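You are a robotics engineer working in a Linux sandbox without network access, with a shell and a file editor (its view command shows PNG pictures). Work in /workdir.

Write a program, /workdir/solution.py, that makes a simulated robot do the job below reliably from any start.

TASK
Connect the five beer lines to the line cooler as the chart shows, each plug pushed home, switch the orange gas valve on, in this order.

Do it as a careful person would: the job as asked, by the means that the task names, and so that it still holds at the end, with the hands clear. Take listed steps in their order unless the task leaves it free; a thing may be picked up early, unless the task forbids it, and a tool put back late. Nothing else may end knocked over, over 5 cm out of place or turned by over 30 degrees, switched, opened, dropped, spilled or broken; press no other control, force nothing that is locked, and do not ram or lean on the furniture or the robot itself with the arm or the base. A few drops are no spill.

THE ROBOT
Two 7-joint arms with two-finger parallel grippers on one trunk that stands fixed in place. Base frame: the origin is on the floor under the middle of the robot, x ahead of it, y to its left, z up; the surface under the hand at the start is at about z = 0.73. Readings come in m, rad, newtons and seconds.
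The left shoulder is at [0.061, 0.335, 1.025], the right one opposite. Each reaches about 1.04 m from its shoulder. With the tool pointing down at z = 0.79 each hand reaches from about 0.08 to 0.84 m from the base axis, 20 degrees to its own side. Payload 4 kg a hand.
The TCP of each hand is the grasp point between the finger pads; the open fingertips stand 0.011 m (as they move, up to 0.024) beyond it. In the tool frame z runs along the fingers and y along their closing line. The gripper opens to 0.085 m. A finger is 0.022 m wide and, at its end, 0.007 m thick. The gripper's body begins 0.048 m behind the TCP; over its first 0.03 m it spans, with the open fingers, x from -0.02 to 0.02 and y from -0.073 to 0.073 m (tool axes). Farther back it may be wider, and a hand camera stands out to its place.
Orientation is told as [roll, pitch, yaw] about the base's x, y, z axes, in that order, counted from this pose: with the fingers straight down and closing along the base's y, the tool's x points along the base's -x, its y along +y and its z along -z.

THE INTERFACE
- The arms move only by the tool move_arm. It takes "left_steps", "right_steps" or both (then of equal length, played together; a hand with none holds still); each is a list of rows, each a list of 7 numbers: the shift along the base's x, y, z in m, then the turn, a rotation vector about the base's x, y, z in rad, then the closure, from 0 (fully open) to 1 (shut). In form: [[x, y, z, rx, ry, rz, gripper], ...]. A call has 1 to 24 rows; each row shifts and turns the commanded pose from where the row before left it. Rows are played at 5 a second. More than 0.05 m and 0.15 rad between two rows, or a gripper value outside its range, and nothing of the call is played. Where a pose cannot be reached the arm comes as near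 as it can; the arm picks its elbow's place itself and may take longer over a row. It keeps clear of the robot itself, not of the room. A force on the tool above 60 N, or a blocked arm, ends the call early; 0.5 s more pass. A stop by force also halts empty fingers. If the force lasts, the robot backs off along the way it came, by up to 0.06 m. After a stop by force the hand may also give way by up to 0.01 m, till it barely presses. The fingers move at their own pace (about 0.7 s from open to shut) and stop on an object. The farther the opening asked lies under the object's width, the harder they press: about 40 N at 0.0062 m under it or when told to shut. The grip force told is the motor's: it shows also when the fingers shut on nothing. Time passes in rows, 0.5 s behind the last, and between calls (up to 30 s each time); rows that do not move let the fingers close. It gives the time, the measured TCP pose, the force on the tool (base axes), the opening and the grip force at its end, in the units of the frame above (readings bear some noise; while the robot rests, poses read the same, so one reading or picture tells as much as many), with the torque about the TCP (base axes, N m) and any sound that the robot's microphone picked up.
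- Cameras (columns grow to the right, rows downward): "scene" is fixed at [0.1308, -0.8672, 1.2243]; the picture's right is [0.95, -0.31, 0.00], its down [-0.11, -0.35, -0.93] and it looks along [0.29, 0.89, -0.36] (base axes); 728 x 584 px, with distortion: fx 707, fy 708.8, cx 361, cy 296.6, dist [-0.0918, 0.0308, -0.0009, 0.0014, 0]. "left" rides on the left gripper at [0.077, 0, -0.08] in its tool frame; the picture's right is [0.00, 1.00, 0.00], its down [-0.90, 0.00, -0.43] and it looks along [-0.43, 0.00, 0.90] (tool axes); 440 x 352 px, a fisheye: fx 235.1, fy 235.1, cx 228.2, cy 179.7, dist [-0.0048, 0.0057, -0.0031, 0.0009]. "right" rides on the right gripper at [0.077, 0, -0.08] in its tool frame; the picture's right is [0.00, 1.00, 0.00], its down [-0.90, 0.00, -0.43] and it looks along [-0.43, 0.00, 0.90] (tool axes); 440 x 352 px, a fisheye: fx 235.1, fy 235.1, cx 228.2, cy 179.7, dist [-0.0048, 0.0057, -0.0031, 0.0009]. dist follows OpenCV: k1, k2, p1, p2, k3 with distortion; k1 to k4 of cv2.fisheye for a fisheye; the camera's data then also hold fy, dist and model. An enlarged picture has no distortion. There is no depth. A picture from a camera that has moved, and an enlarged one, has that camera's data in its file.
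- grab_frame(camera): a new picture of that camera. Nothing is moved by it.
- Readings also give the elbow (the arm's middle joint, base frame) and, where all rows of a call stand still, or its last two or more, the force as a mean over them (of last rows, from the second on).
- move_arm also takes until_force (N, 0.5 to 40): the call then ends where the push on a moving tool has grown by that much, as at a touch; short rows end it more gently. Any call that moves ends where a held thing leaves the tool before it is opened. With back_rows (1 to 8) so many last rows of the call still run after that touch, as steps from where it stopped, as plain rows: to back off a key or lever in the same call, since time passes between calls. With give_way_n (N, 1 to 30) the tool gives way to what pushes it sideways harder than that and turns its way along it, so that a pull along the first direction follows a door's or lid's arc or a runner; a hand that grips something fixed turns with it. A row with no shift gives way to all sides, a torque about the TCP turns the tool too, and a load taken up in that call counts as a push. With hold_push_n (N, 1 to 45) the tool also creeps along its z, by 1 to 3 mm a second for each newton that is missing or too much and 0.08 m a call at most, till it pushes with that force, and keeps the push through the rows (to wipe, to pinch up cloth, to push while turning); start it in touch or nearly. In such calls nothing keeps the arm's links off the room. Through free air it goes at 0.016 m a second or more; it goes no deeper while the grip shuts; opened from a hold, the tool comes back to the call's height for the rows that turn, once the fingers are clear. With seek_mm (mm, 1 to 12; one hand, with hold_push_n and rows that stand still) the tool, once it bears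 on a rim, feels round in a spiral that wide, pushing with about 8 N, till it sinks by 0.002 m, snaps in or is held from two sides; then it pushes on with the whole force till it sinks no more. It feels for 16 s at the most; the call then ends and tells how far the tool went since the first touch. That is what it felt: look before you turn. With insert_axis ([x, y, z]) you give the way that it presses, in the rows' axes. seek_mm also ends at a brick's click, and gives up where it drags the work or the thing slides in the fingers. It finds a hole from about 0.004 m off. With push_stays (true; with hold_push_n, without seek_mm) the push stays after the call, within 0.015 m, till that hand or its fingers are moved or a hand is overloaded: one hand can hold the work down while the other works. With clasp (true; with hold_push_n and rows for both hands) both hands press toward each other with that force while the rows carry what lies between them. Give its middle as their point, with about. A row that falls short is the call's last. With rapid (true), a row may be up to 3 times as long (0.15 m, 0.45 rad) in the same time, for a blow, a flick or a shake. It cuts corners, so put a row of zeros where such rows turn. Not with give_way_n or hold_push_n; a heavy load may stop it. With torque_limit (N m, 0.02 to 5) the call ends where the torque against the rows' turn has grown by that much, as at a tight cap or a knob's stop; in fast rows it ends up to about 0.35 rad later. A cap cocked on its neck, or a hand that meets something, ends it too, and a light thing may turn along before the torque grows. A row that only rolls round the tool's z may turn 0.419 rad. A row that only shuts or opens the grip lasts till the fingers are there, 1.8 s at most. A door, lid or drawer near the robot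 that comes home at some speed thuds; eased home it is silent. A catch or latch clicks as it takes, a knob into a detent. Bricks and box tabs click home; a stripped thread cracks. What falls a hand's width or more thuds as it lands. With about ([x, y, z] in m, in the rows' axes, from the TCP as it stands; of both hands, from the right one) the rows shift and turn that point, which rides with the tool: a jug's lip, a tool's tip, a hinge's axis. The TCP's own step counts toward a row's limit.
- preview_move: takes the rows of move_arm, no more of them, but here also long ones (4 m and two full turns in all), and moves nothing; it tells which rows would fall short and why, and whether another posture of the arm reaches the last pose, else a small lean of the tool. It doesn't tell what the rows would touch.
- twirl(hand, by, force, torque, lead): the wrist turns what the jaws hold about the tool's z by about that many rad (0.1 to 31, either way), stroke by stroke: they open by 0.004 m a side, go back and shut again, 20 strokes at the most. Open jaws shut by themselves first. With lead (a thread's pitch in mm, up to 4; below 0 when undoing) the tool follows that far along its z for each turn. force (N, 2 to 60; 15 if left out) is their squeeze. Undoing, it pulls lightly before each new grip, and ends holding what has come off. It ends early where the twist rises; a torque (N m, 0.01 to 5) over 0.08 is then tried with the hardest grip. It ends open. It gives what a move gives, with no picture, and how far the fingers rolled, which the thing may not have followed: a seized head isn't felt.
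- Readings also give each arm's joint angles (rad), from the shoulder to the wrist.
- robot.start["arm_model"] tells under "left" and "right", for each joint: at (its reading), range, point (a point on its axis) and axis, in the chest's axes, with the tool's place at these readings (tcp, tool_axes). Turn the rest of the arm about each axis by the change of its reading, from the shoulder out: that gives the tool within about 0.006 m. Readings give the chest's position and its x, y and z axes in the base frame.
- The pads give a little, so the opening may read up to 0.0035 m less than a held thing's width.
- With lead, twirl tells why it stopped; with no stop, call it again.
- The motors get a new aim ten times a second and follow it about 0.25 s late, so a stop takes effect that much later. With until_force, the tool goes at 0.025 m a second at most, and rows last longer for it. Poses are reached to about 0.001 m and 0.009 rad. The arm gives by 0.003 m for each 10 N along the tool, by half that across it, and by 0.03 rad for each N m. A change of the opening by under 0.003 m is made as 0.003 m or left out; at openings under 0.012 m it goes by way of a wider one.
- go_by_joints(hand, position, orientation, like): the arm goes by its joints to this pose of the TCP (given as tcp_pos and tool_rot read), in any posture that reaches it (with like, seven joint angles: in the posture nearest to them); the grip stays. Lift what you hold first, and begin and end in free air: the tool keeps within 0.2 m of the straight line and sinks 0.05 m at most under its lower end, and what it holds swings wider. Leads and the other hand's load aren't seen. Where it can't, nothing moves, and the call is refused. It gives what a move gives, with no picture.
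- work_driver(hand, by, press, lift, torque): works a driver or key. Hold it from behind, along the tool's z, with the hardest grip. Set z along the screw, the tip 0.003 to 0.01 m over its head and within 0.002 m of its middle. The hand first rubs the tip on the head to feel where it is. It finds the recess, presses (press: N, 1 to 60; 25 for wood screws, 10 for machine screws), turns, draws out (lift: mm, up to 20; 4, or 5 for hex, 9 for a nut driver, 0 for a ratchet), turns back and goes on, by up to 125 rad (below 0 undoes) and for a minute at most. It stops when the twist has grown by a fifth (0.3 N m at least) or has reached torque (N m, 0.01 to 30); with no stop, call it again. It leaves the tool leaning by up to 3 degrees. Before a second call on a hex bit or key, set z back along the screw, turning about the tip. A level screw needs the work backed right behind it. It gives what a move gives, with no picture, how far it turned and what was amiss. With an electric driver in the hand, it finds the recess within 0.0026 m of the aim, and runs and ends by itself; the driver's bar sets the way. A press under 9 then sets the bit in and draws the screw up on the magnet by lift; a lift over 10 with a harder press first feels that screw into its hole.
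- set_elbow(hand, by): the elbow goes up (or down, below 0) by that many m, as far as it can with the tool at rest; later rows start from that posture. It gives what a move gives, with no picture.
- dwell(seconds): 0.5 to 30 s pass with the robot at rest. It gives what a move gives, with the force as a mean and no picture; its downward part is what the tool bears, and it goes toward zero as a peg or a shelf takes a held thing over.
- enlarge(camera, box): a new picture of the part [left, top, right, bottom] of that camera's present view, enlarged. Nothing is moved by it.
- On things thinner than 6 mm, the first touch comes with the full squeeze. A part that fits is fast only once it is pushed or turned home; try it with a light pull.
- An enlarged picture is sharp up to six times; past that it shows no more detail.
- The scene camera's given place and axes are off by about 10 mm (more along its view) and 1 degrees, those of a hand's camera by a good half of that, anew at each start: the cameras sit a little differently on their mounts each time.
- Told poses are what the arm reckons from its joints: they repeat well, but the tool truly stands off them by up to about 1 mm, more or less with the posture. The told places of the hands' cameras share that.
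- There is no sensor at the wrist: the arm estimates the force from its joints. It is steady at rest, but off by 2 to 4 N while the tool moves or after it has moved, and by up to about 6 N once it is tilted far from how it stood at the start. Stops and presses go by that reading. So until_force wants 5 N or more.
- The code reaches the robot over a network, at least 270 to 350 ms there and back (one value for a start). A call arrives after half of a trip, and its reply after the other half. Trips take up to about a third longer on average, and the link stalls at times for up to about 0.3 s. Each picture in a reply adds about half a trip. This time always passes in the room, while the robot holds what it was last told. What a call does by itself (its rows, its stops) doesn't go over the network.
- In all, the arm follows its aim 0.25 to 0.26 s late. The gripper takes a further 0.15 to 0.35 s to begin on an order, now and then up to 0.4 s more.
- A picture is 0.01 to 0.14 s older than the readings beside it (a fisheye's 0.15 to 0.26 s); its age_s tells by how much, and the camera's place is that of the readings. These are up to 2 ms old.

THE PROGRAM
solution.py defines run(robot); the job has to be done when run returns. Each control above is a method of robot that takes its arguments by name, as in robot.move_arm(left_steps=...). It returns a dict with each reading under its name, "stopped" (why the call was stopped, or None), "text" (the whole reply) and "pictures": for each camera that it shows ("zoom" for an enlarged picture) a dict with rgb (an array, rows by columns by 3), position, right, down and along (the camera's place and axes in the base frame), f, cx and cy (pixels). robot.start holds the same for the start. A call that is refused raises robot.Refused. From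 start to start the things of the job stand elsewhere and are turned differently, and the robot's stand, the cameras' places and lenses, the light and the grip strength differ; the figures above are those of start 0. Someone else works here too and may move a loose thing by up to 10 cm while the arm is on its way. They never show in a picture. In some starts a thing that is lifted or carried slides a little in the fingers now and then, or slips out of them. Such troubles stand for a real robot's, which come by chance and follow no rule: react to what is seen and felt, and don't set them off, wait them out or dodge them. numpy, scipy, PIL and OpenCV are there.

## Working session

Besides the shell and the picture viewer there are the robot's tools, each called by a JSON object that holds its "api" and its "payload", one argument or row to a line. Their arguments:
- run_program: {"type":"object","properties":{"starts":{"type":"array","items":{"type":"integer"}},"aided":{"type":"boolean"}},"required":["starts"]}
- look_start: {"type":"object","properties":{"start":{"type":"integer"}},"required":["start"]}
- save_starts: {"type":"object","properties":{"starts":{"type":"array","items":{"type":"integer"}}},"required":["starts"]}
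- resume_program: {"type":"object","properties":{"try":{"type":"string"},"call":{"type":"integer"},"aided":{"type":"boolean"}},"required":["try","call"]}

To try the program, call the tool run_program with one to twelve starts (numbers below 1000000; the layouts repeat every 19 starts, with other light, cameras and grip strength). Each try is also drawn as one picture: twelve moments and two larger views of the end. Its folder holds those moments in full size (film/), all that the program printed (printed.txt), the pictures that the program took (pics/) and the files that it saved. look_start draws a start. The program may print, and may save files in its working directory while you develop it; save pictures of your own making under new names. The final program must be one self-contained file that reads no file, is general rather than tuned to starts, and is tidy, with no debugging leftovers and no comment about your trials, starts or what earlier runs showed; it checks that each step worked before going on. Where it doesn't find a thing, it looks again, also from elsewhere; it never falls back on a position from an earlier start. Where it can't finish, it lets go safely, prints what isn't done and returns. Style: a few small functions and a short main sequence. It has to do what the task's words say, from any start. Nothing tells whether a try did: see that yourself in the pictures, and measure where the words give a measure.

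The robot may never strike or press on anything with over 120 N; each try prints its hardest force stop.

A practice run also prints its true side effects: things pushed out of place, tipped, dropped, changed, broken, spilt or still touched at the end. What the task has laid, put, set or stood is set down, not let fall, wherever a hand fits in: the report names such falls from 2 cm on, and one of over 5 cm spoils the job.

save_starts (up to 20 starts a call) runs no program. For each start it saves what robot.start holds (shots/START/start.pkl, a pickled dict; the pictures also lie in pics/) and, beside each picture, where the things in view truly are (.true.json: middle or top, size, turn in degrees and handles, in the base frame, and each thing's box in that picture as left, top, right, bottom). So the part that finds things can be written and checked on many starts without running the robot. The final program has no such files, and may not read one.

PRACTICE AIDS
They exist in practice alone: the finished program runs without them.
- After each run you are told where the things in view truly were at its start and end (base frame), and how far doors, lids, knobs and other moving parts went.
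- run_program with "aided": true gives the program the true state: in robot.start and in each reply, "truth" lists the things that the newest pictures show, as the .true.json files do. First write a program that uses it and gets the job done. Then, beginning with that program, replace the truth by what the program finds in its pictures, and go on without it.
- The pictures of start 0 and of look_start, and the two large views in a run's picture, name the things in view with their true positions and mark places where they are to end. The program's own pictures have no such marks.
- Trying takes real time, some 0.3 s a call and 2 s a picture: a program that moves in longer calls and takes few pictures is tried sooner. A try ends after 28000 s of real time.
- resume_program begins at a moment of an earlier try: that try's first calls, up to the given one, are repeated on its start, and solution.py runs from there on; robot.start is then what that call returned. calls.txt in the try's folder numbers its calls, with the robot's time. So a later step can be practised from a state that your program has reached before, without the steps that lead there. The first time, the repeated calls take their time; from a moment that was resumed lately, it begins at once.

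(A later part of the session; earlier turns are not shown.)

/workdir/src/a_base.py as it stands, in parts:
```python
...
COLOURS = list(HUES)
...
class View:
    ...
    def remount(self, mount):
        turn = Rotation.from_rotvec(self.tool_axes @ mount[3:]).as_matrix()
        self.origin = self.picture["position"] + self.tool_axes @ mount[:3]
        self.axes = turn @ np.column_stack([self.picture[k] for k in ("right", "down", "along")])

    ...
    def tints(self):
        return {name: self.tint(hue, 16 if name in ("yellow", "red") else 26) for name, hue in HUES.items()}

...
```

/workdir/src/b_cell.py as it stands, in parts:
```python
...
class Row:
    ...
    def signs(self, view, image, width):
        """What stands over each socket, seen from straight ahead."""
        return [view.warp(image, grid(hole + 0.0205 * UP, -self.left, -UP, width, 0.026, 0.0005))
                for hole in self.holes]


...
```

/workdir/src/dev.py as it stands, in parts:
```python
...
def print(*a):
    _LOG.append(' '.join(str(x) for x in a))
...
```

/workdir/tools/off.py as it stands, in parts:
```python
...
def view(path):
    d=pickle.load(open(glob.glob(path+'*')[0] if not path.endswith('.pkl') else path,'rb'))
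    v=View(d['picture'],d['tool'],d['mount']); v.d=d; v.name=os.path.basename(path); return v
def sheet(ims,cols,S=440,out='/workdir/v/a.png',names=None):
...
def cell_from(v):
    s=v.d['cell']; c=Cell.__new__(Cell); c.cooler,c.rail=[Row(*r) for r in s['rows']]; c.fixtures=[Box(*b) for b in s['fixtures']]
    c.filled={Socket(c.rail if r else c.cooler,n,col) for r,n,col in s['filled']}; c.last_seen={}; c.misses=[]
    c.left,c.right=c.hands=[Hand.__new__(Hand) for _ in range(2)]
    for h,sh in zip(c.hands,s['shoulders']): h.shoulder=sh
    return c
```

{"api": "run_program", "payload": {
  "starts": [0,3,7,11,18,2],
  "aided": true
}}

```text
start 0: the program ran to its end; ended at 71 s after 37 calls; force stops 0; side effects: none; picture: runs/017_start0/film.png
truly, at the start (base frame, m): yellow line middle [0.392, 0.254, 0.733]; yellow plug middle [0.349, 0.398, 0.737], turned -154.0 degrees; yellow plug middle [0.382, 0.412, 0.737], turned 28.0 degrees; red line middle [0.312, -0.253, 0.728]; red plug middle [0.38, -0.111, 0.737], turned -34.0 degrees; red plug middle [0.41, -0.131, 0.737], turned -33.0 degrees; blue line middle [0.494, 0.179, 0.734]; blue plug middle [0.509, 0.333, 0.737], turned 166.0 degrees; blue plug middle [0.543, 0.33, 0.737], turned 163.0 degrees; green line middle [0.463, -0.182, 0.733]; green plug middle [0.469, -0.024, 0.739], turned 115.0 degrees; green plug middle [0.511, -0.031, 0.737], turned -4.0 degrees; purple line middle [0.474, 0.11, 0.735]; purple plug middle [0.427, 0.265, 0.737], turned -166.0 degrees; purple plug middle [0.46, 0.262, 0.738], turned -59.0 degrees; orange gas valve middle [0.472, -0.361, 0.784], turned to 0.0 degrees (shut 0.0, open 90.0)
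truly, at the end (base frame, m): yellow line middle [0.392, 0.254, 0.733]; yellow plug middle [0.349, 0.398, 0.737], turned -154.0 degrees; yellow plug middle [0.382, 0.412, 0.737], turned 28.0 degrees; red line middle [0.312, -0.253, 0.728]; red plug middle [0.38, -0.111, 0.737], turned -34.0 degrees; red plug middle [0.41, -0.131, 0.737], turned -33.0 degrees; blue line middle [0.494, 0.179, 0.734]; blue plug middle [0.509, 0.333, 0.737], turned 166.0 degrees; blue plug middle [0.543, 0.33, 0.737], turned 163.0 degrees; green line middle [0.463, -0.182, 0.733]; green plug middle [0.469, -0.024, 0.739], turned 115.0 degrees; green plug middle [0.511, -0.031, 0.737], turned -4.0 degrees; purple line middle [0.474, 0.11, 0.735]; purple plug middle [0.427, 0.265, 0.737], turned -166.0 degrees; purple plug middle [0.46, 0.262, 0.738], turned -59.0 degrees; orange gas valve middle [0.472, -0.361, 0.784], turned to 0.0 degrees (shut 0.0, open 90.0)
truly, parts that move: orange gas valve turns from 0 (shut) to 90 (open) degrees: 0 at the start, 0 to 0 on the way, 0 at the end
FAILED the labels of the fob outlets could not be read
takes 0 rims 0 heard []

start 3: the program ran to its end; ended at 818 s after 357 calls; force stops 0; side effects: none; picture: runs/017_start3/film.png
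truly, at the start (base frame, m): yellow line middle [0.37, 0.308, 0.735]; yellow plug middle [0.334, 0.452, 0.737], turned -158.0 degrees; yellow plug middle [0.367, 0.467, 0.737], turned 146.0 degrees; red line middle [0.35, -0.092, 0.733]; red plug middle [0.298, 0.057, 0.737], turned 19.0 degrees; red plug middle [0.336, 0.065, 0.738], turned 132.0 degrees; blue line middle [0.47, 0.154, 0.733]; blue plug middle [0.461, 0.312, 0.737], turned 170.0 degrees; blue plug middle [0.497, 0.309, 0.737], turned 2.0 degrees; green line middle [0.434, -0.15, 0.733]; green plug middle [0.39, -0.002, 0.737], turned 179.0 degrees; green plug middle [0.426, 0.001, 0.737], turned 8.0 degrees; purple line middle [0.354, 0.207, 0.733]; purple plug middle [0.372, 0.364, 0.737], turned 161.0 degrees; purple plug middle [0.407, 0.355, 0.737], turned -10.0 degrees; orange gas valve middle [0.422, -0.311, 0.784], turned to 0.0 degrees (shut 0.0, open 90.0)
truly, at the end (base frame, m): yellow line middle [0.428, 0.136, 0.76]; yellow plug middle [0.517, 0.02, 0.77], turned -89.0 degrees; yellow plug middle [0.517, 0.29, 0.77], turned -89.0 degrees; red line middle [0.383, 0.041, 0.746]; red plug middle [0.517, 0.19, 0.77], turned 73.0 degrees; red plug middle [0.517, -0.04, 0.77], turned 86.0 degrees; blue line middle [0.423, 0.123, 0.75]; blue plug middle [0.517, 0.34, 0.77], turned 89.0 degrees; blue plug middle [0.516, -0.1, 0.77], turned -86.0 degrees; green line middle [0.386, -0.009, 0.745]; green plug middle [0.516, 0.14, 0.77], turned -25.0 degrees; green plug middle [0.517, -0.16, 0.77], turned 76.0 degrees; purple line middle [0.435, 0.011, 0.763]; purple plug middle [0.516, -0.22, 0.77], turned 89.0 degrees; purple plug middle [0.517, 0.24, 0.77], turned 84.0 degrees; orange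 gas valve middle [0.398, -0.335, 0.784], turned to 89.1 degrees (shut 0.0, open 90.0)
truly, parts that move: orange gas valve turns from 0 (shut) to 90 (open) degrees: 0 at the start, 0 to 89.1 on the way, 89.1 at the end
SUCCESS
takes 14 rims 0 heard []

start 7: the program ran to its end; ended at 630 s after 272 calls; force stops 0; side effects: none; picture: runs/017_start7/film.png
truly, at the start (base frame, m): yellow line middle [0.251, 0.226, 0.733]; yellow plug middle [0.232, 0.383, 0.737], turned 174.0 degrees; yellow plug middle [0.268, 0.383, 0.737], turned 5.0 degrees; red line middle [0.286, -0.202, 0.733]; red plug middle [0.244, -0.087, 0.737], turned 20.0 degrees; red plug middle [0.279, -0.079, 0.737], turned -172.0 degrees; blue line middle [0.422, 0.278, 0.733]; blue plug middle [0.392, 0.433, 0.737], turned 178.0 degrees; blue plug middle [0.427, 0.436, 0.737], turned 9.0 degrees; green line middle [0.416, -0.178, 0.742]; green plug middle [0.377, -0.048, 0.737], turned 154.0 degrees; green plug middle [0.409, -0.064, 0.737], turned 154.0 degrees; purple line middle [0.386, 0.159, 0.733]; purple plug middle [0.315, 0.3, 0.737], turned -167.0 degrees; purple plug middle [0.349, 0.312, 0.737], turned 25.0 degrees; orange gas valve middle [0.372, -0.311, 0.784], turned to 0.0 degrees (shut 0.0, open 90.0)
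truly, at the end (base frame, m): yellow line middle [0.274, 0.252, 0.74]; yellow plug middle [0.221, 0.429, 0.738], turned -4.0 degrees; yellow plug middle [0.466, 0.29, 0.77], turned 97.0 degrees; red line middle [0.344, 0.038, 0.745]; red plug middle [0.467, 0.19, 0.77], turned -75.0 degrees; red plug middle [0.467, -0.04, 0.77], turned -84.0 degrees; blue line middle [0.422, 0.278, 0.733]; blue plug middle [0.392, 0.433, 0.737], turned 178.0 degrees; blue plug middle [0.427, 0.436, 0.737], turned 9.0 degrees; green line middle [0.361, -0.017, 0.753]; green plug middle [0.467, 0.14, 0.77], turned 90.0 degrees; green plug middle [0.467, -0.16, 0.77], turned 89.0 degrees; purple line middle [0.39, 0.011, 0.763]; purple plug middle [0.467, -0.22, 0.77], turned 111.0 degrees; purple plug middle [0.467, 0.24, 0.77], turned 88.0 degrees; orange gas valve middle [0.372, -0.311, 0.784], turned to 0.0 degrees (shut 0.0, open 90.0)
truly, parts that move: orange gas valve turns from 0 (shut) to 90 (open) degrees: 0 at the start, 0 to 0 on the way, 0 at the end
FAILED the yellow line could not be connected
takes 24 rims 1 heard []

start 11: the program ran to its end; ended at 948 s after 378 calls; force stops 0; side effects: none; picture: runs/017_start11/film.png
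truly, at the start (base frame, m): yellow line middle [0.409, 0.361, 0.733]; yellow plug middle [0.369, 0.514, 0.737], turned -177.0 degrees; yellow plug middle [0.404, 0.517, 0.737], turned 10.0 degrees; red line middle [0.403, -0.06, 0.736]; red plug middle [0.246, -0.019, 0.737], turned -10.0 degrees; red plug middle [0.301, 0.065, 0.738], turned -60.0 degrees; blue line middle [0.479, 0.233, 0.733]; blue plug middle [0.461, 0.394, 0.737], turned 178.0 degrees; blue plug middle [0.497, 0.386, 0.737], turned 5.0 degrees; green line middle [0.356, -0.048, 0.733]; green plug middle [0.418, 0.097, 0.737], turned -32.0 degrees; green plug middle [0.449, 0.077, 0.737], turned 146.0 degrees; purple line middle [0.412, 0.192, 0.739]; purple plug middle [0.323, 0.321, 0.739], turned 17.0 degrees; purple plug middle [0.406, 0.35, 0.738], turned -12.0 degrees; orange gas valve middle [0.422, -0.261, 0.784], turned to 0.0 degrees (shut 0.0, open 90.0)
truly, at the end (base frame, m): yellow line middle [0.409, 0.361, 0.733]; yellow plug middle [0.369, 0.514, 0.737], turned -176.0 degrees; yellow plug middle [0.404, 0.517, 0.737], turned 10.0 degrees; red line middle [0.372, 0.121, 0.749]; red plug middle [0.517, 0.24, 0.77], turned -58.0 degrees; red plug middle [0.517, 0.01, 0.77], turned 89.0 degrees; blue line middle [0.479, 0.233, 0.733]; blue plug middle [0.461, 0.394, 0.737], turned 180.0 degrees; blue plug middle [0.497, 0.386, 0.737], turned 6.0 degrees; green line middle [0.356, 0.089, 0.742]; green plug middle [0.517, 0.19, 0.77], turned -77.0 degrees; green plug middle [0.383, -0.126, 0.738], turned 19.0 degrees; purple line middle [0.412, 0.198, 0.736]; purple plug middle [0.319, 0.322, 0.738], turned -127.0 degrees; purple plug middle [0.402, 0.357, 0.738], turned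 -171.0 degrees; orange gas valve middle [0.422, -0.261, 0.784], turned to 0.0 degrees (shut 0.0, open 90.0)
truly, parts that move: orange gas valve turns from 0 (shut) to 90 (open) degrees: 0 at the start, 0 to 0 on the way, 0 at the end
FAILED the green line could not be connected
takes 19 rims 0 heard []

start 18: the program ran to its end; ended at 889 s after 368 calls; force stops 0; side effects: none; picture: runs/017_start18/film.png
truly, at the start (base frame, m): yellow line middle [0.296, 0.107, 0.739]; yellow plug middle [0.22, 0.243, 0.738], turned -7.0 degrees; yellow plug middle [0.268, 0.259, 0.737], turned -172.0 degrees; red line middle [0.299, -0.287, 0.733]; red plug middle [0.257, -0.171, 0.737], turned 42.0 degrees; red plug middle [0.288, -0.153, 0.737], turned -153.0 degrees; blue line middle [0.32, 0.087, 0.737]; blue plug middle [0.388, 0.232, 0.737], turned -29.0 degrees; blue plug middle [0.42, 0.205, 0.737], turned -33.0 degrees; green line middle [0.404, -0.258, 0.733]; green plug middle [0.365, -0.116, 0.737], turned 151.0 degrees; green plug middle [0.4, -0.126, 0.737], turned -13.0 degrees; purple line middle [0.32, 0.149, 0.733]; purple plug middle [0.33, 0.3, 0.737], turned -6.0 degrees; purple plug middle [0.346, 0.307, 0.737], turned 15.0 degrees; orange gas valve middle [0.372, -0.411, 0.784], turned to 0.0 degrees (shut 0.0, open 90.0)
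truly, at the end (base frame, m): yellow line middle [0.356, 0.04, 0.763]; yellow plug middle [0.467, -0.08, 0.77], turned 75.0 degrees; yellow plug middle [0.467, 0.19, 0.77], turned -152.0 degrees; red line middle [0.35, -0.068, 0.754]; red plug middle [0.467, 0.09, 0.77], turned -54.0 degrees; red plug middle [0.467, -0.14, 0.77], turned -84.0 degrees; blue line middle [0.371, 0.017, 0.756]; blue plug middle [0.467, 0.24, 0.77], turned -88.0 degrees; blue plug middle [0.467, -0.2, 0.77], turned -87.0 degrees; green line middle [0.363, -0.121, 0.749]; green plug middle [0.467, 0.04, 0.77], turned -106.0 degrees; green plug middle [0.467, -0.26, 0.77], turned -90.0 degrees; purple line middle [0.381, -0.086, 0.776]; purple plug middle [0.466, -0.32, 0.77], turned -89.0 degrees; purple plug middle [0.467, 0.14, 0.77], turned -87.0 degrees; orange gas valve middle [0.348, -0.435, 0.784], turned to 90.0 degrees (shut 0.0, open 90.0)
truly, parts that move: orange gas valve turns from 0 (shut) to 90 (open) degrees: 0 at the start, 0 to 90 on the way, 90 at the end
SUCCESS
takes 16 rims 4 heard []

start 2: the program ran to its end; ended at 952 s after 386 calls; force stops 0; side effects: none; picture: runs/017_start2/film.png
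truly, at the start (base frame, m): yellow line middle [0.229, 0.257, 0.733]; yellow plug middle [0.246, 0.414, 0.737], turned -9.0 degrees; yellow plug middle [0.281, 0.406, 0.737], turned -11.0 degrees; red line middle [0.403, -0.134, 0.767]; red plug middle [0.27, -0.058, 0.737], turned -119.0 degrees; red plug middle [0.3, -0.027, 0.737], turned -140.0 degrees; blue line middle [0.441, 0.217, 0.733]; blue plug middle [0.406, 0.365, 0.737], turned -166.0 degrees; blue plug middle [0.44, 0.376, 0.737], turned 21.0 degrees; green line middle [0.416, -0.148, 0.733]; green plug middle [0.385, -0.017, 0.737], turned -146.0 degrees; green plug middle [0.414, 0.004, 0.737], turned 40.0 degrees; purple line middle [0.332, 0.15, 0.733]; purple plug middle [0.322, 0.308, 0.737], turned 171.0 degrees; purple plug middle [0.358, 0.306, 0.737], turned 2.0 degrees; orange gas valve middle [0.372, -0.311, 0.784], turned to 0.0 degrees (shut 0.0, open 90.0)
truly, at the end (base frame, m): yellow line middle [0.344, 0.153, 0.751]; yellow plug middle [0.467, 0.02, 0.77], turned -91.0 degrees; yellow plug middle [0.466, 0.29, 0.77], turned -89.0 degrees; red line middle [0.393, 0.053, 0.756]; red plug middle [0.467, 0.19, 0.77], turned 92.0 degrees; red plug middle [0.467, -0.04, 0.77], turned 92.0 degrees; blue line middle [0.395, 0.12, 0.757]; blue plug middle [0.467, -0.1, 0.77], turned 84.0 degrees; blue plug middle [0.467, 0.34, 0.77], turned -80.0 degrees; green line middle [0.407, 0.005, 0.756]; green plug middle [0.467, 0.14, 0.77], turned 93.0 degrees; green plug middle [0.467, -0.16, 0.77], turned 90.0 degrees; purple line middle [0.394, 0.01, 0.754]; purple plug middle [0.467, -0.219, 0.77], turned 112.0 degrees; orange gas valve middle [0.348, -0.335, 0.784], turned to 89.9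 degrees (shut 0.0, open 90.0); clear barrel middle [0.382, -0.68, 0.77], turned -90.0 degrees
truly, parts that move: orange gas valve turns from 0 (shut) to 90 (open) degrees: 0 at the start, 0 to 89.9 on the way, 89.9 at the end
SUCCESS
takes 17 rims 1 heard []
```

```bash
cd /workdir; for s in 7 11; do echo "#### $s"; python3 tools/digest.py 017_start$s | cut -c1-230; done; grep -v "^  PIC" runs/017_start0/log.txt | cut -c1-170 | tail -22
```

```text
#### 7
=== SOCKET red 0.190
 v22/c45 0.246,-0.091 y102 ci w(0,0,0,0.024,0.0) h h push-15.9 True
=== SOCKET red -0.03
 v26/c66 0.336,-0.049 y-53 ci w(0.07,-0.012,0,0.024,0.039) h h push-11.5 True
=== SOCKET green 0.140
 v30/c87 0.375,-0.051 y65 ci w(0,0,0,0.024,0.025) h h[1, 1, -2] RIM [-13.3 -0.6 0. ] push-23.3 True
=== SOCKET green -0.15
 v34/c109 0.426,-0.020 y-34 ci w(0.05,0,0,0.024,0.037) h[2, 0, 4]ERR[-8, 7, 4]-None LAY PULL[-0.05 0.01 0. ]
 v38/c123 0.387,-0.020 y-48 ci w(0.02,0,0,0.024,0.027) h h push-11. True
=== SOCKET purple 0.240
 v42/c143 0.351,0.308 y110 ci w(0,0,0,0.024,0.0) h h push-12.1 True
=== SOCKET purple -0.21
 v46/c162 0.299,0.337 y86 ci w(0.12,-0.024,0,0.024,0.041) h h push-14.5 True
=== SOCKET yellow 0.290
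 v50/c186 0.268,0.379 y91 ci w(0.03,0,0,0.019,0.035) h h push-8.3 True
=== SOCKET yellow 0.020
 v54/c206 0.221,0.425 y84 CI-None
NOTE no hold 25
 ~
 v56/c212 0.221,0.425 y84 CI-None
NOTE no hold 25
 v58/c216 0.222,0.425 y84 REACH(look_down)
NOTE no hold 25
 v60/c220 0.222,0.425 y84 CI-None
NOTE no hold 25
 v62/c224 0.221,0.425 y84 CI-None
NOTE no hold 25
 v64/c228 0.221,0.425 y84 REACH(look_down)
NOTE no hold 25
 v66/c232 0.221,0.425 y84 CI-None
NOTE no hold 25
 v68/c236 0.221,0.425 y84 CI-None
NOTE no hold 25
 v70/c240 0.221,0.425 y84 REACH(look_down)
NOTE no hold 25
 v72/c244 0.222,0.425 y84 CI-None
NOTE no hold 25
 v74/c248 0.221,0.425 y84 CI-None
NOTE no hold 25
 v76/c252 0.221,0.425 y84 REACH(look_down)
NOTE no hold 25
 v78/c256 0.221,0.425 y84 CI-None
NOTE no hold 25
 v80/c260 0.221,0.425 y84 CI-None
NOTE no hold 25
 v82/c264 0.222,0.424 y84 REACH(look_down)
NOTE no hold 25
 v84/c268 0.221,0.425 y84 CI-None
NOTE no hold 25
FAILED the yellow line could not be connected
#### 11
=== SOCKET red 0.240
 v23/c46 0.251,-0.020 y163 ci r-3.4 w(0.07,-0.012,0,0.024,0.043) h h push-14.5 True
=== SOCKET red 0.010
 v27/c68 0.311,-0.040 y-25 ci w(0.05,0,0,0.024,0.033) hERR[-3, 2, 2] hERR[-4, 1, 2] push-10.5 True
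=== SOCKET green 0.190
 v31/c87 0.415,0.094 y54 ci w(0.07,-0.012,0,0.024,0.037) h h push-11.5 True
=== SOCKET green -0.10
 v35/c108 0.443,0.068 y61 ci w(0,0,0,0.024,0.029) h h-None LAY PULL[-0.06 -0. 0. ]
 v40/c125 0.377,-0.117 y-76 ci w(0,0,0,0.024,0.0) h h-None LAY PULL[-0.06 0.00 0. ]
 v45/c142 0.379,-0.120 y-75 ci w(0,0,0,0.024,0.0) h h-None LAY PULL[-0.06 0.00 0. ]
 v50/c158 0.381,-0.120 y-73 ci w(0,0,0,0.024,0.0) h h-None LAY PULL[-0.06 0.00 0. ]
 v55/c175 0.383,-0.119 y-72 ci w(0,0,0,0.024,0.0) h h[-4, 0, 1]ERR[-3, 0, 2]-None LAY PULL[-0.06 -0.00 0. ]
 v60/c193 0.380,-0.120 y-72 ci w(0,0,0,0.024,0.0) h h[-4, 0, 1]ERR[-3, 0, 2]-None LAY PULL[-0.06 -0.00 0. ]
 v65/c210 0.382,-0.120 y-71 ci w(0,0,0,0.024,0.0) h h[-4, 0, 1]ERR[-4, 0, 2]-None LAY PULL[-0.06 -0.00 0. ]
 v70/c227 0.380,-0.120 y-72 ci w(0,0,0,0.024,0.0) h h[-4, 0, 2]ERR[-4, 1, 1]-None LAY PULL[-0.06 0.00 0. ]
 v75/c244 0.383,-0.120 y-71 ci w(0,0,0,0.024,0.0) STOP(seize) h h[-4, 0, 1]ERR[-3, 1, 2]-None LAY PULL[-0.06 -0.00 0. ]
 v80/c260 0.379,-0.122 y-72 ci w(0,0,0,0.024,0.0) h h[-4, 0, 1]ERR[-4, 0, 2]-None LAY PULL[-0.06 0.00 0. ]
 v85/c277 0.382,-0.120 y-71 ci w(0,0,0,0.024,0.0) h h[-5, 1, 2]ERR[-5, 1, 3]-None LAY PULL[-0.06 -0. 0. ]
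 v90/c295 0.379,-0.121 y-72 ci w(0,0,0,0.024,0.0) h h[-3, 0, 1]ERR[-4, 1, 2]-None LAY PULL[-0.06 -0.00 0. ]
 v95/c312 0.383,-0.120 y-71 ci w(0,0,0,0.024,0.0) h h[-4, 1, 1]ERR[-4, 1, 2]-None LAY PULL[-0.06 0.00 0. ]
 v100/c329 0.382,-0.120 y-71 ci w(0,0,0,0.024,0.0) h h[-4, 0, 1]ERR[-4, 1, 2]-None LAY PULL[-0.06 -0.00 0. ]
 v105/c346 0.384,-0.120 y-70 ci w(0,0,0,0.024,0.0) h h[-4, 1, 1]ERR[-4, 1, 2]-None LAY PULL[-0.06 0.00 0. ]
 v110/c362 0.385,-0.120 y-69 ci w(0,0,0,0.024,0.0) h h[-4, 0, 1]ERR[-4, 1, 2]-None LAY PULL[-0.06 -0.00 0. ]
FAILED the green line could not be connected
   m7 14.5 survey_row r n10 [ 0.5137 -0.0254  0.8975] [0.01 0.   0.3 ] e [0.4 0.7 0.3] F [-1.9  0.1  0.6] 0.0852 sw 0.71   
   m9 17.6 survey_row r n8 [ 0.5086 -0.0759  0.8789] [0.01 0.45 0.4 ] e [0.2 0.4 0.5] F [-1.3 -2.1 -2.2] 0.0852 sw 0.56   
   m11 21.2 survey_row r n10 [ 0.5131 -0.0669  0.8862] [0.52 0.01 0.45] e [ 0.6 -0.4  0.2] F [-3.5  0.4  1.7] 0.0852 sw 0.69   
   m13 24.9 survey_row r n9 [ 0.4733 -0.0315  0.8587] [ 0.02 -0.01  0.75] e [-0.5 -0.3 -0.3] F [-1.7  0.3  0.6] 0.0852 sw 0.58   
   m15 28.8 find_valve r n11 [ 0.3968 -0.25    0.9506] [0.   0.   0.15] e [-0.5  0.6  0.5] F [-1.3  0.3 -1.5] 0.0852 sw 0.94   
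  spot_handle -> (array([ 0.469 , -0.3581,  0.7897]), np.float64(-1.4905244163467035))
   m17 33.3 sight_handle r n12 [ 0.5144 -0.4043  0.9487] [-0.79 -0.   -0.15] e [ 0.4 -0.4 -0.4] F [-0.7  0.5 -2.1] 0.0852 sw 1.03   
  spot_handle -> (array([ 0.4729, -0.3608,  0.7897]), np.float64(-1.57223945884256))
POSTS [np.float32(0.0), np.float32(0.95551264)]
  find_valve -> (Valve(pivot=array([ 0.4729, -0.3838,  0.7897]), yaw=np.float64(1.5693531947472332)), [([0.472, -0.385, 0.776], 0.0)])
   m19 37.4 park r n12 [ 0.3059 -0.6334  1.0251] [-0.  0.  0.] e [-0.1  0.1  0.4] F [-1.6  0.1 -2. ] 0.0852 sw 1.39   
   m20 40.8 survey_row l n11 [ 0.5176 -0.0295  0.8964] [0.  0.  0.3] e [ 0.2  0.4 -0.3] F [-0.2  2.1  1.5] 0.0852 sw 0.73   
   m22 43.9 survey_row l n8 [ 0.5066 -0.0775  0.8793] [0.01 0.45 0.4 ] e [ 0.2 -0.4 -0.1] F [-0.2  2.7  1.3] 0.0852 sw 0.68   
   m24 47.4 survey_row l n10 [ 0.5097 -0.0661  0.8875] [0.51 0.   0.45] e [-0.6 -0.1  0.6] F [ 0.   0.2 -0.3] 0.0852 sw 0.62   
   m26 50.8 survey_row l n9 [ 0.473  -0.0313  0.8594] [0.   0.   0.75] e [-0.2 -0.9 -0.4] F [1.5 1.9 1.9] 0.0852 sw 0.49   
   m28 54.3 survey_row l n10 [0.5075 0.1969 0.8977] [-0.01  0.    0.3 ] e [0.3 0.7 0.5] F [1.1 1.1 0.9] 0.0852 sw 0.74   
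   m30 57.5 survey_row l n8 [0.5063 0.1425 0.8796] [-0.    0.45  0.4 ] e [-0.4 -0.1 -0.3] F [1.2 1.4 0.1] 0.0852 sw 0.64   
   m32 61.0 survey_row l n10 [0.5103 0.1533 0.8873] [ 0.5  -0.    0.45] e [-0.2 -0.4  0.1] F [ 0.4 -0.4  1.1] 0.0852 sw 0.59   
   m34 64.3 survey_row l n9 [0.4731 0.1904 0.8594] [0.   0.   0.75] e [-0.4  0.8 -0.6] F [1.8 1.3 2.5] 0.0852 sw 0.61   
FAILED the labels of the fob outlets could not be read
   m36 68.7 run l n11 [0.3809 0.1756 1.0257] [-0. -0.  0.] e [0.4 0.2 1. ] F [ 0.4  1.4 -0.2] 0.0852 sw 0.8   
   m37 70.5 park r n5 [ 0.3064 -0.633   1.025 ] [-0.  0.  0.] e [0.4 0.5 0.3] F [-2.5  0.3 -1.4] 0.0852 sw 1.38   
```

```bash
cd /workdir; awk '/PIC v040_/{f=1} f{print} /PIC v045_/{exit}' runs/017_start11/log.txt | cut -c1-260 | grep -v "^MISFIT\|^WAYS"; awk '/PIC v054_/{f=1} f{print} /PIC v056_/{exit}' runs/017_start7/log.txt | cut -c1-260; cat > /tmp/t.py <<'EOF'
import sys; sys.path.insert(0,'/workdir/tools')
from off import *
fs=['017_start11/v042','017_start11/v043','017_start11/v058','017_start11/v045','017_start7/v054','017_start7/v055','017_start0/v003','017_start0/v009']
vs=[view('/workdir/runs/'+f) for f in fs]
sheet([v.rgb[::-1,::-1] for v in vs],4,400,names=[f[:11]+v.name for f,v in zip(fs,vs)])
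import glob
vs=[view(f) for f in sorted(glob.glob('/workdir/runs/017_start0/v*survey_row*'))]
c=cell_from(vs[-1])
for v in vs:
    v.remount(v.d['cell']['mounts'][v.d['hand']=='right']); print(v.name,v.d['hand'],v.d['cell']['rows'][1], np.round([np.mean(c.rail.signs(v,v.tints[n],0.05),(1,2)).max() for n in COLOURS],2))
EOF
python3 /tmp/t.py
```

```text
  PIC v040_find_plug call 125
  find_plug -> [ 0.3772 -0.1174  0.7377] yaw -76 rise 0.0 err [ 0.4  0.7 -0.3] tilt 90
   m127 292.1 close_in l n27 [ 0.3673 -0.0787  0.8272] [-1.33  0.    0.39] e [-0.7  1.3  1. ] F [-0.8  0.4  2.8] 0.0243 sw 0.79 [ 0.1  0.9 -1.1  1.9  1.3  0.6  2.6]  
  PIC v041_close_in call 128
  close_in -> [ 0.3776 -0.1173  0.7383] yaw -76 rise -1.0 err [0.8 0.8 0.2] tilt 90 grasp [-1.33  0.    0.37]
   m129 295.6 seize l n5 [ 0.3705 -0.0878  0.81  ] [-1.32  0.    0.38] e [ 0.2  0.  -0.3] F [0.8 0.6 2.6] 0.0243 sw 0.79   
   m130 299.6 seize l n16 [ 0.3747 -0.1069  0.7568] [-1.33  0.    0.37] e [-0.7  1.3  0. ] F [-1.4  1.4  2.7] 0.0243 sw 0.76   
   m131 301.4 seize l n3 [ 0.3749 -0.1068  0.7571] [-1.33  0.    0.38] e [-0.5  1.4  0.3] F [-0.5  1.6  2.7] 0.0147 sw 0.76   
  seize -> True
  PIC v042_pick_up call 132
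SLID [-0.5  0.3 -0.1] err [-0.1  1.4  1.2] tilt 90 misfit [0.133, 0.135, 0.137]
  measure_held -> [-0.0027  0.0003  0.0214] lean 0.385 d [ 0.5  0.3 -0.1] -0.007 err [-0.1  1.4  1.2] tilt 90
   m133 311.6 carry l n20 [ 0.4582 -0.1095  0.7884] [-0.    0.    0.39] e [-1.5  0.5 -0.6] F [-2.4  2.1 -0.9] 0.0147 sw 0.54 [ 0.6  1.  -0.7  1.6  1.2  0.9  1.3]  
  PIC v043_take_aim call 134
SLID [-0.3  0.4 -0. ] err [-0.9  0.9  0.8] tilt 91 misfit [0.241, 0.264, 0.264]
  measure_held -> None
   m135 314.3 lay_down l n1 [ 0.4268 -0.1101  0.7888] [-0.01  0.    0.39] e [ 0.1 -0.5  0.4] F [-1.2  1.2 -0.1] 0.0147 sw 0.53   
  PIC v044_lay_down call 136
PULL [ 0.438  -0.1101  0.7377] [-0.01  0.    0.39] [-0.06    0.0004  0.    ]
   m137 318.4 pull l n3 [ 0.3673 -0.1096  0.7925] [-0.01  0.    0.39] e [ 0.5  0.1 -0.3] F [-1.6  1.   1.3] 0.0147 sw 0.51   
   m138 320.6 lay_down l n1 [ 0.3667 -0.1094  0.7578] [-0.01  0.    0.39] e [-0.1  0.3 -0.4] F [ 0.3 -0.5  1.5] 0.0147 sw 0.51   
   m139 322.6 let_go l n3 [ 0.3669 -0.1095  0.7583] [-0.01  0.    0.39] e [0.1 0.2 0.1] F [ 0.1 -0.9  2. ] 0.0408 sw 0.51   
   m140 324.2 let_go l n4 [ 0.3483 -0.11    0.8051] [-0.01  0.    0.39] e [ 0.6 -0.3  0.7] F [-0.1  1.4 -0.2] 0.0405 sw 0.52   
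   m141 327.4 look_down l n10 [ 0.4281 -0.0896  0.939 ] [ 0.31  0.   -0.15] e [ 0.1  0.7 -0.6] F [-0.8  0.6 -0.4] 0.0237 sw 0.79   
  PIC v045_find_plug call 142
  PIC v054_find_plug call 206
  find_plug -> [0.2212 0.4247 0.7375] yaw 84 rise 0.0 err [ 0.7  0.7 -0.5] tilt 90
  close_in -> None
WAYS []
   m207 487.7 look_down l n7 [0.1832 0.4369 0.9465] [ 1.3   0.   -0.16] e [-0.2  0.  -0.4] F [ 1.6  1.1 -1.3] 0.0235 sw -0.1   
  PIC v055_free_plug call 208
NOTE no hold 25
   m209 489.5 unwind l n2 [0.1834 0.4373 1.    ] [ 1.3   0.   -0.15] e [0.2 0.4 0. ] F [ 2.3  2.2 -1.5] 0.0235 sw -0.21   
   m210 493.1 rearrange l n0 [0.3794 0.1751 1.0249] [-0.  0. -0.] e [ 0.4 -0.2  0.1] F [ 1.8  0.8 -1.7] 0.0235 sw 0.72 [-0.5  0.5 -1.5  1.7  0.6  1.4  2.1]  
   m211 496.9 look_down l n15 [0.2381 0.4869 0.939 ] [ 1.3   0.   -0.15] e [-0.4  0.4 -0.4] F [ 1.4  0.6 -0.7] 0.0235 sw 0.84   
  PIC v056_find_plug call 212
v003_survey_row.pkl right (array([ 0.5721, -0.0255,  0.77  ]), np.float64(0.011053602470435922), 0.06) [0.64 0.54 0.41 0.   0.  ]
v004_survey_row.pkl right (array([ 0.5777, -0.0278,  0.7684]), np.float64(0.01666218485958173), 0.06) [0.64 0.58 0.37 0.   0.  ]
v005_survey_row.pkl right (array([ 0.578 , -0.0292,  0.7689]), np.float64(0.017000269897513003), 0.06) [0.65 0.61 0.4  0.   0.  ]
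v006_survey_row.pkl right (array([ 0.5768, -0.0294,  0.7688]), np.float64(0.017412309289112835), 0.06) [0.64 0.59 0.42 0.   0.  ]
v009_survey_row.pkl left (array([ 0.5762, -0.0295,  0.7695]), np.float64(0.005823237374183603), 0.06) [0.48 0.39 0.29 0.   0.  ]
v010_survey_row.pkl left (array([ 0.5763, -0.0295,  0.7694]), np.float64(0.0037753004815909274), 0.06) [0.66 0.59 0.37 0.   0.  ]
v011_survey_row.pkl left (array([ 0.5762, -0.0296,  0.7698]), np.float64(0.00405022973841926), 0.06) [0.69 0.64 0.45 0.   0.  ]
v012_survey_row.pkl left (array([ 0.5763, -0.03  ,  0.7697]), np.float64(0.004319685264798593), 0.06) [0.62 0.57 0.49 0.   0.  ]
v013_survey_row.pkl left (array([ 0.5762, -0.0301,  0.7698]), np.float64(0.002152509646281214), 0.06) [0.69 0.61 0.38 0.   0.  ]
v014_survey_row.pkl left (array([ 0.5762, -0.0301,  0.7698]), np.float64(0.0020093459519367426), 0.06) [0.65 0.32 0.   0.   0.  ]
v015_survey_row.pkl left (array([ 0.5762, -0.0301,  0.7698]), np.float64(0.0018399971080682639), 0.06) [0.66 0.04 0.   0.   0.  ]
v016_survey_row.pkl left (array([ 0.5762, -0.0304,  0.7698]), np.float64(0.0013969901259111646), 0.06) [0.66 0.58 0.38 0.   0.  ]
```

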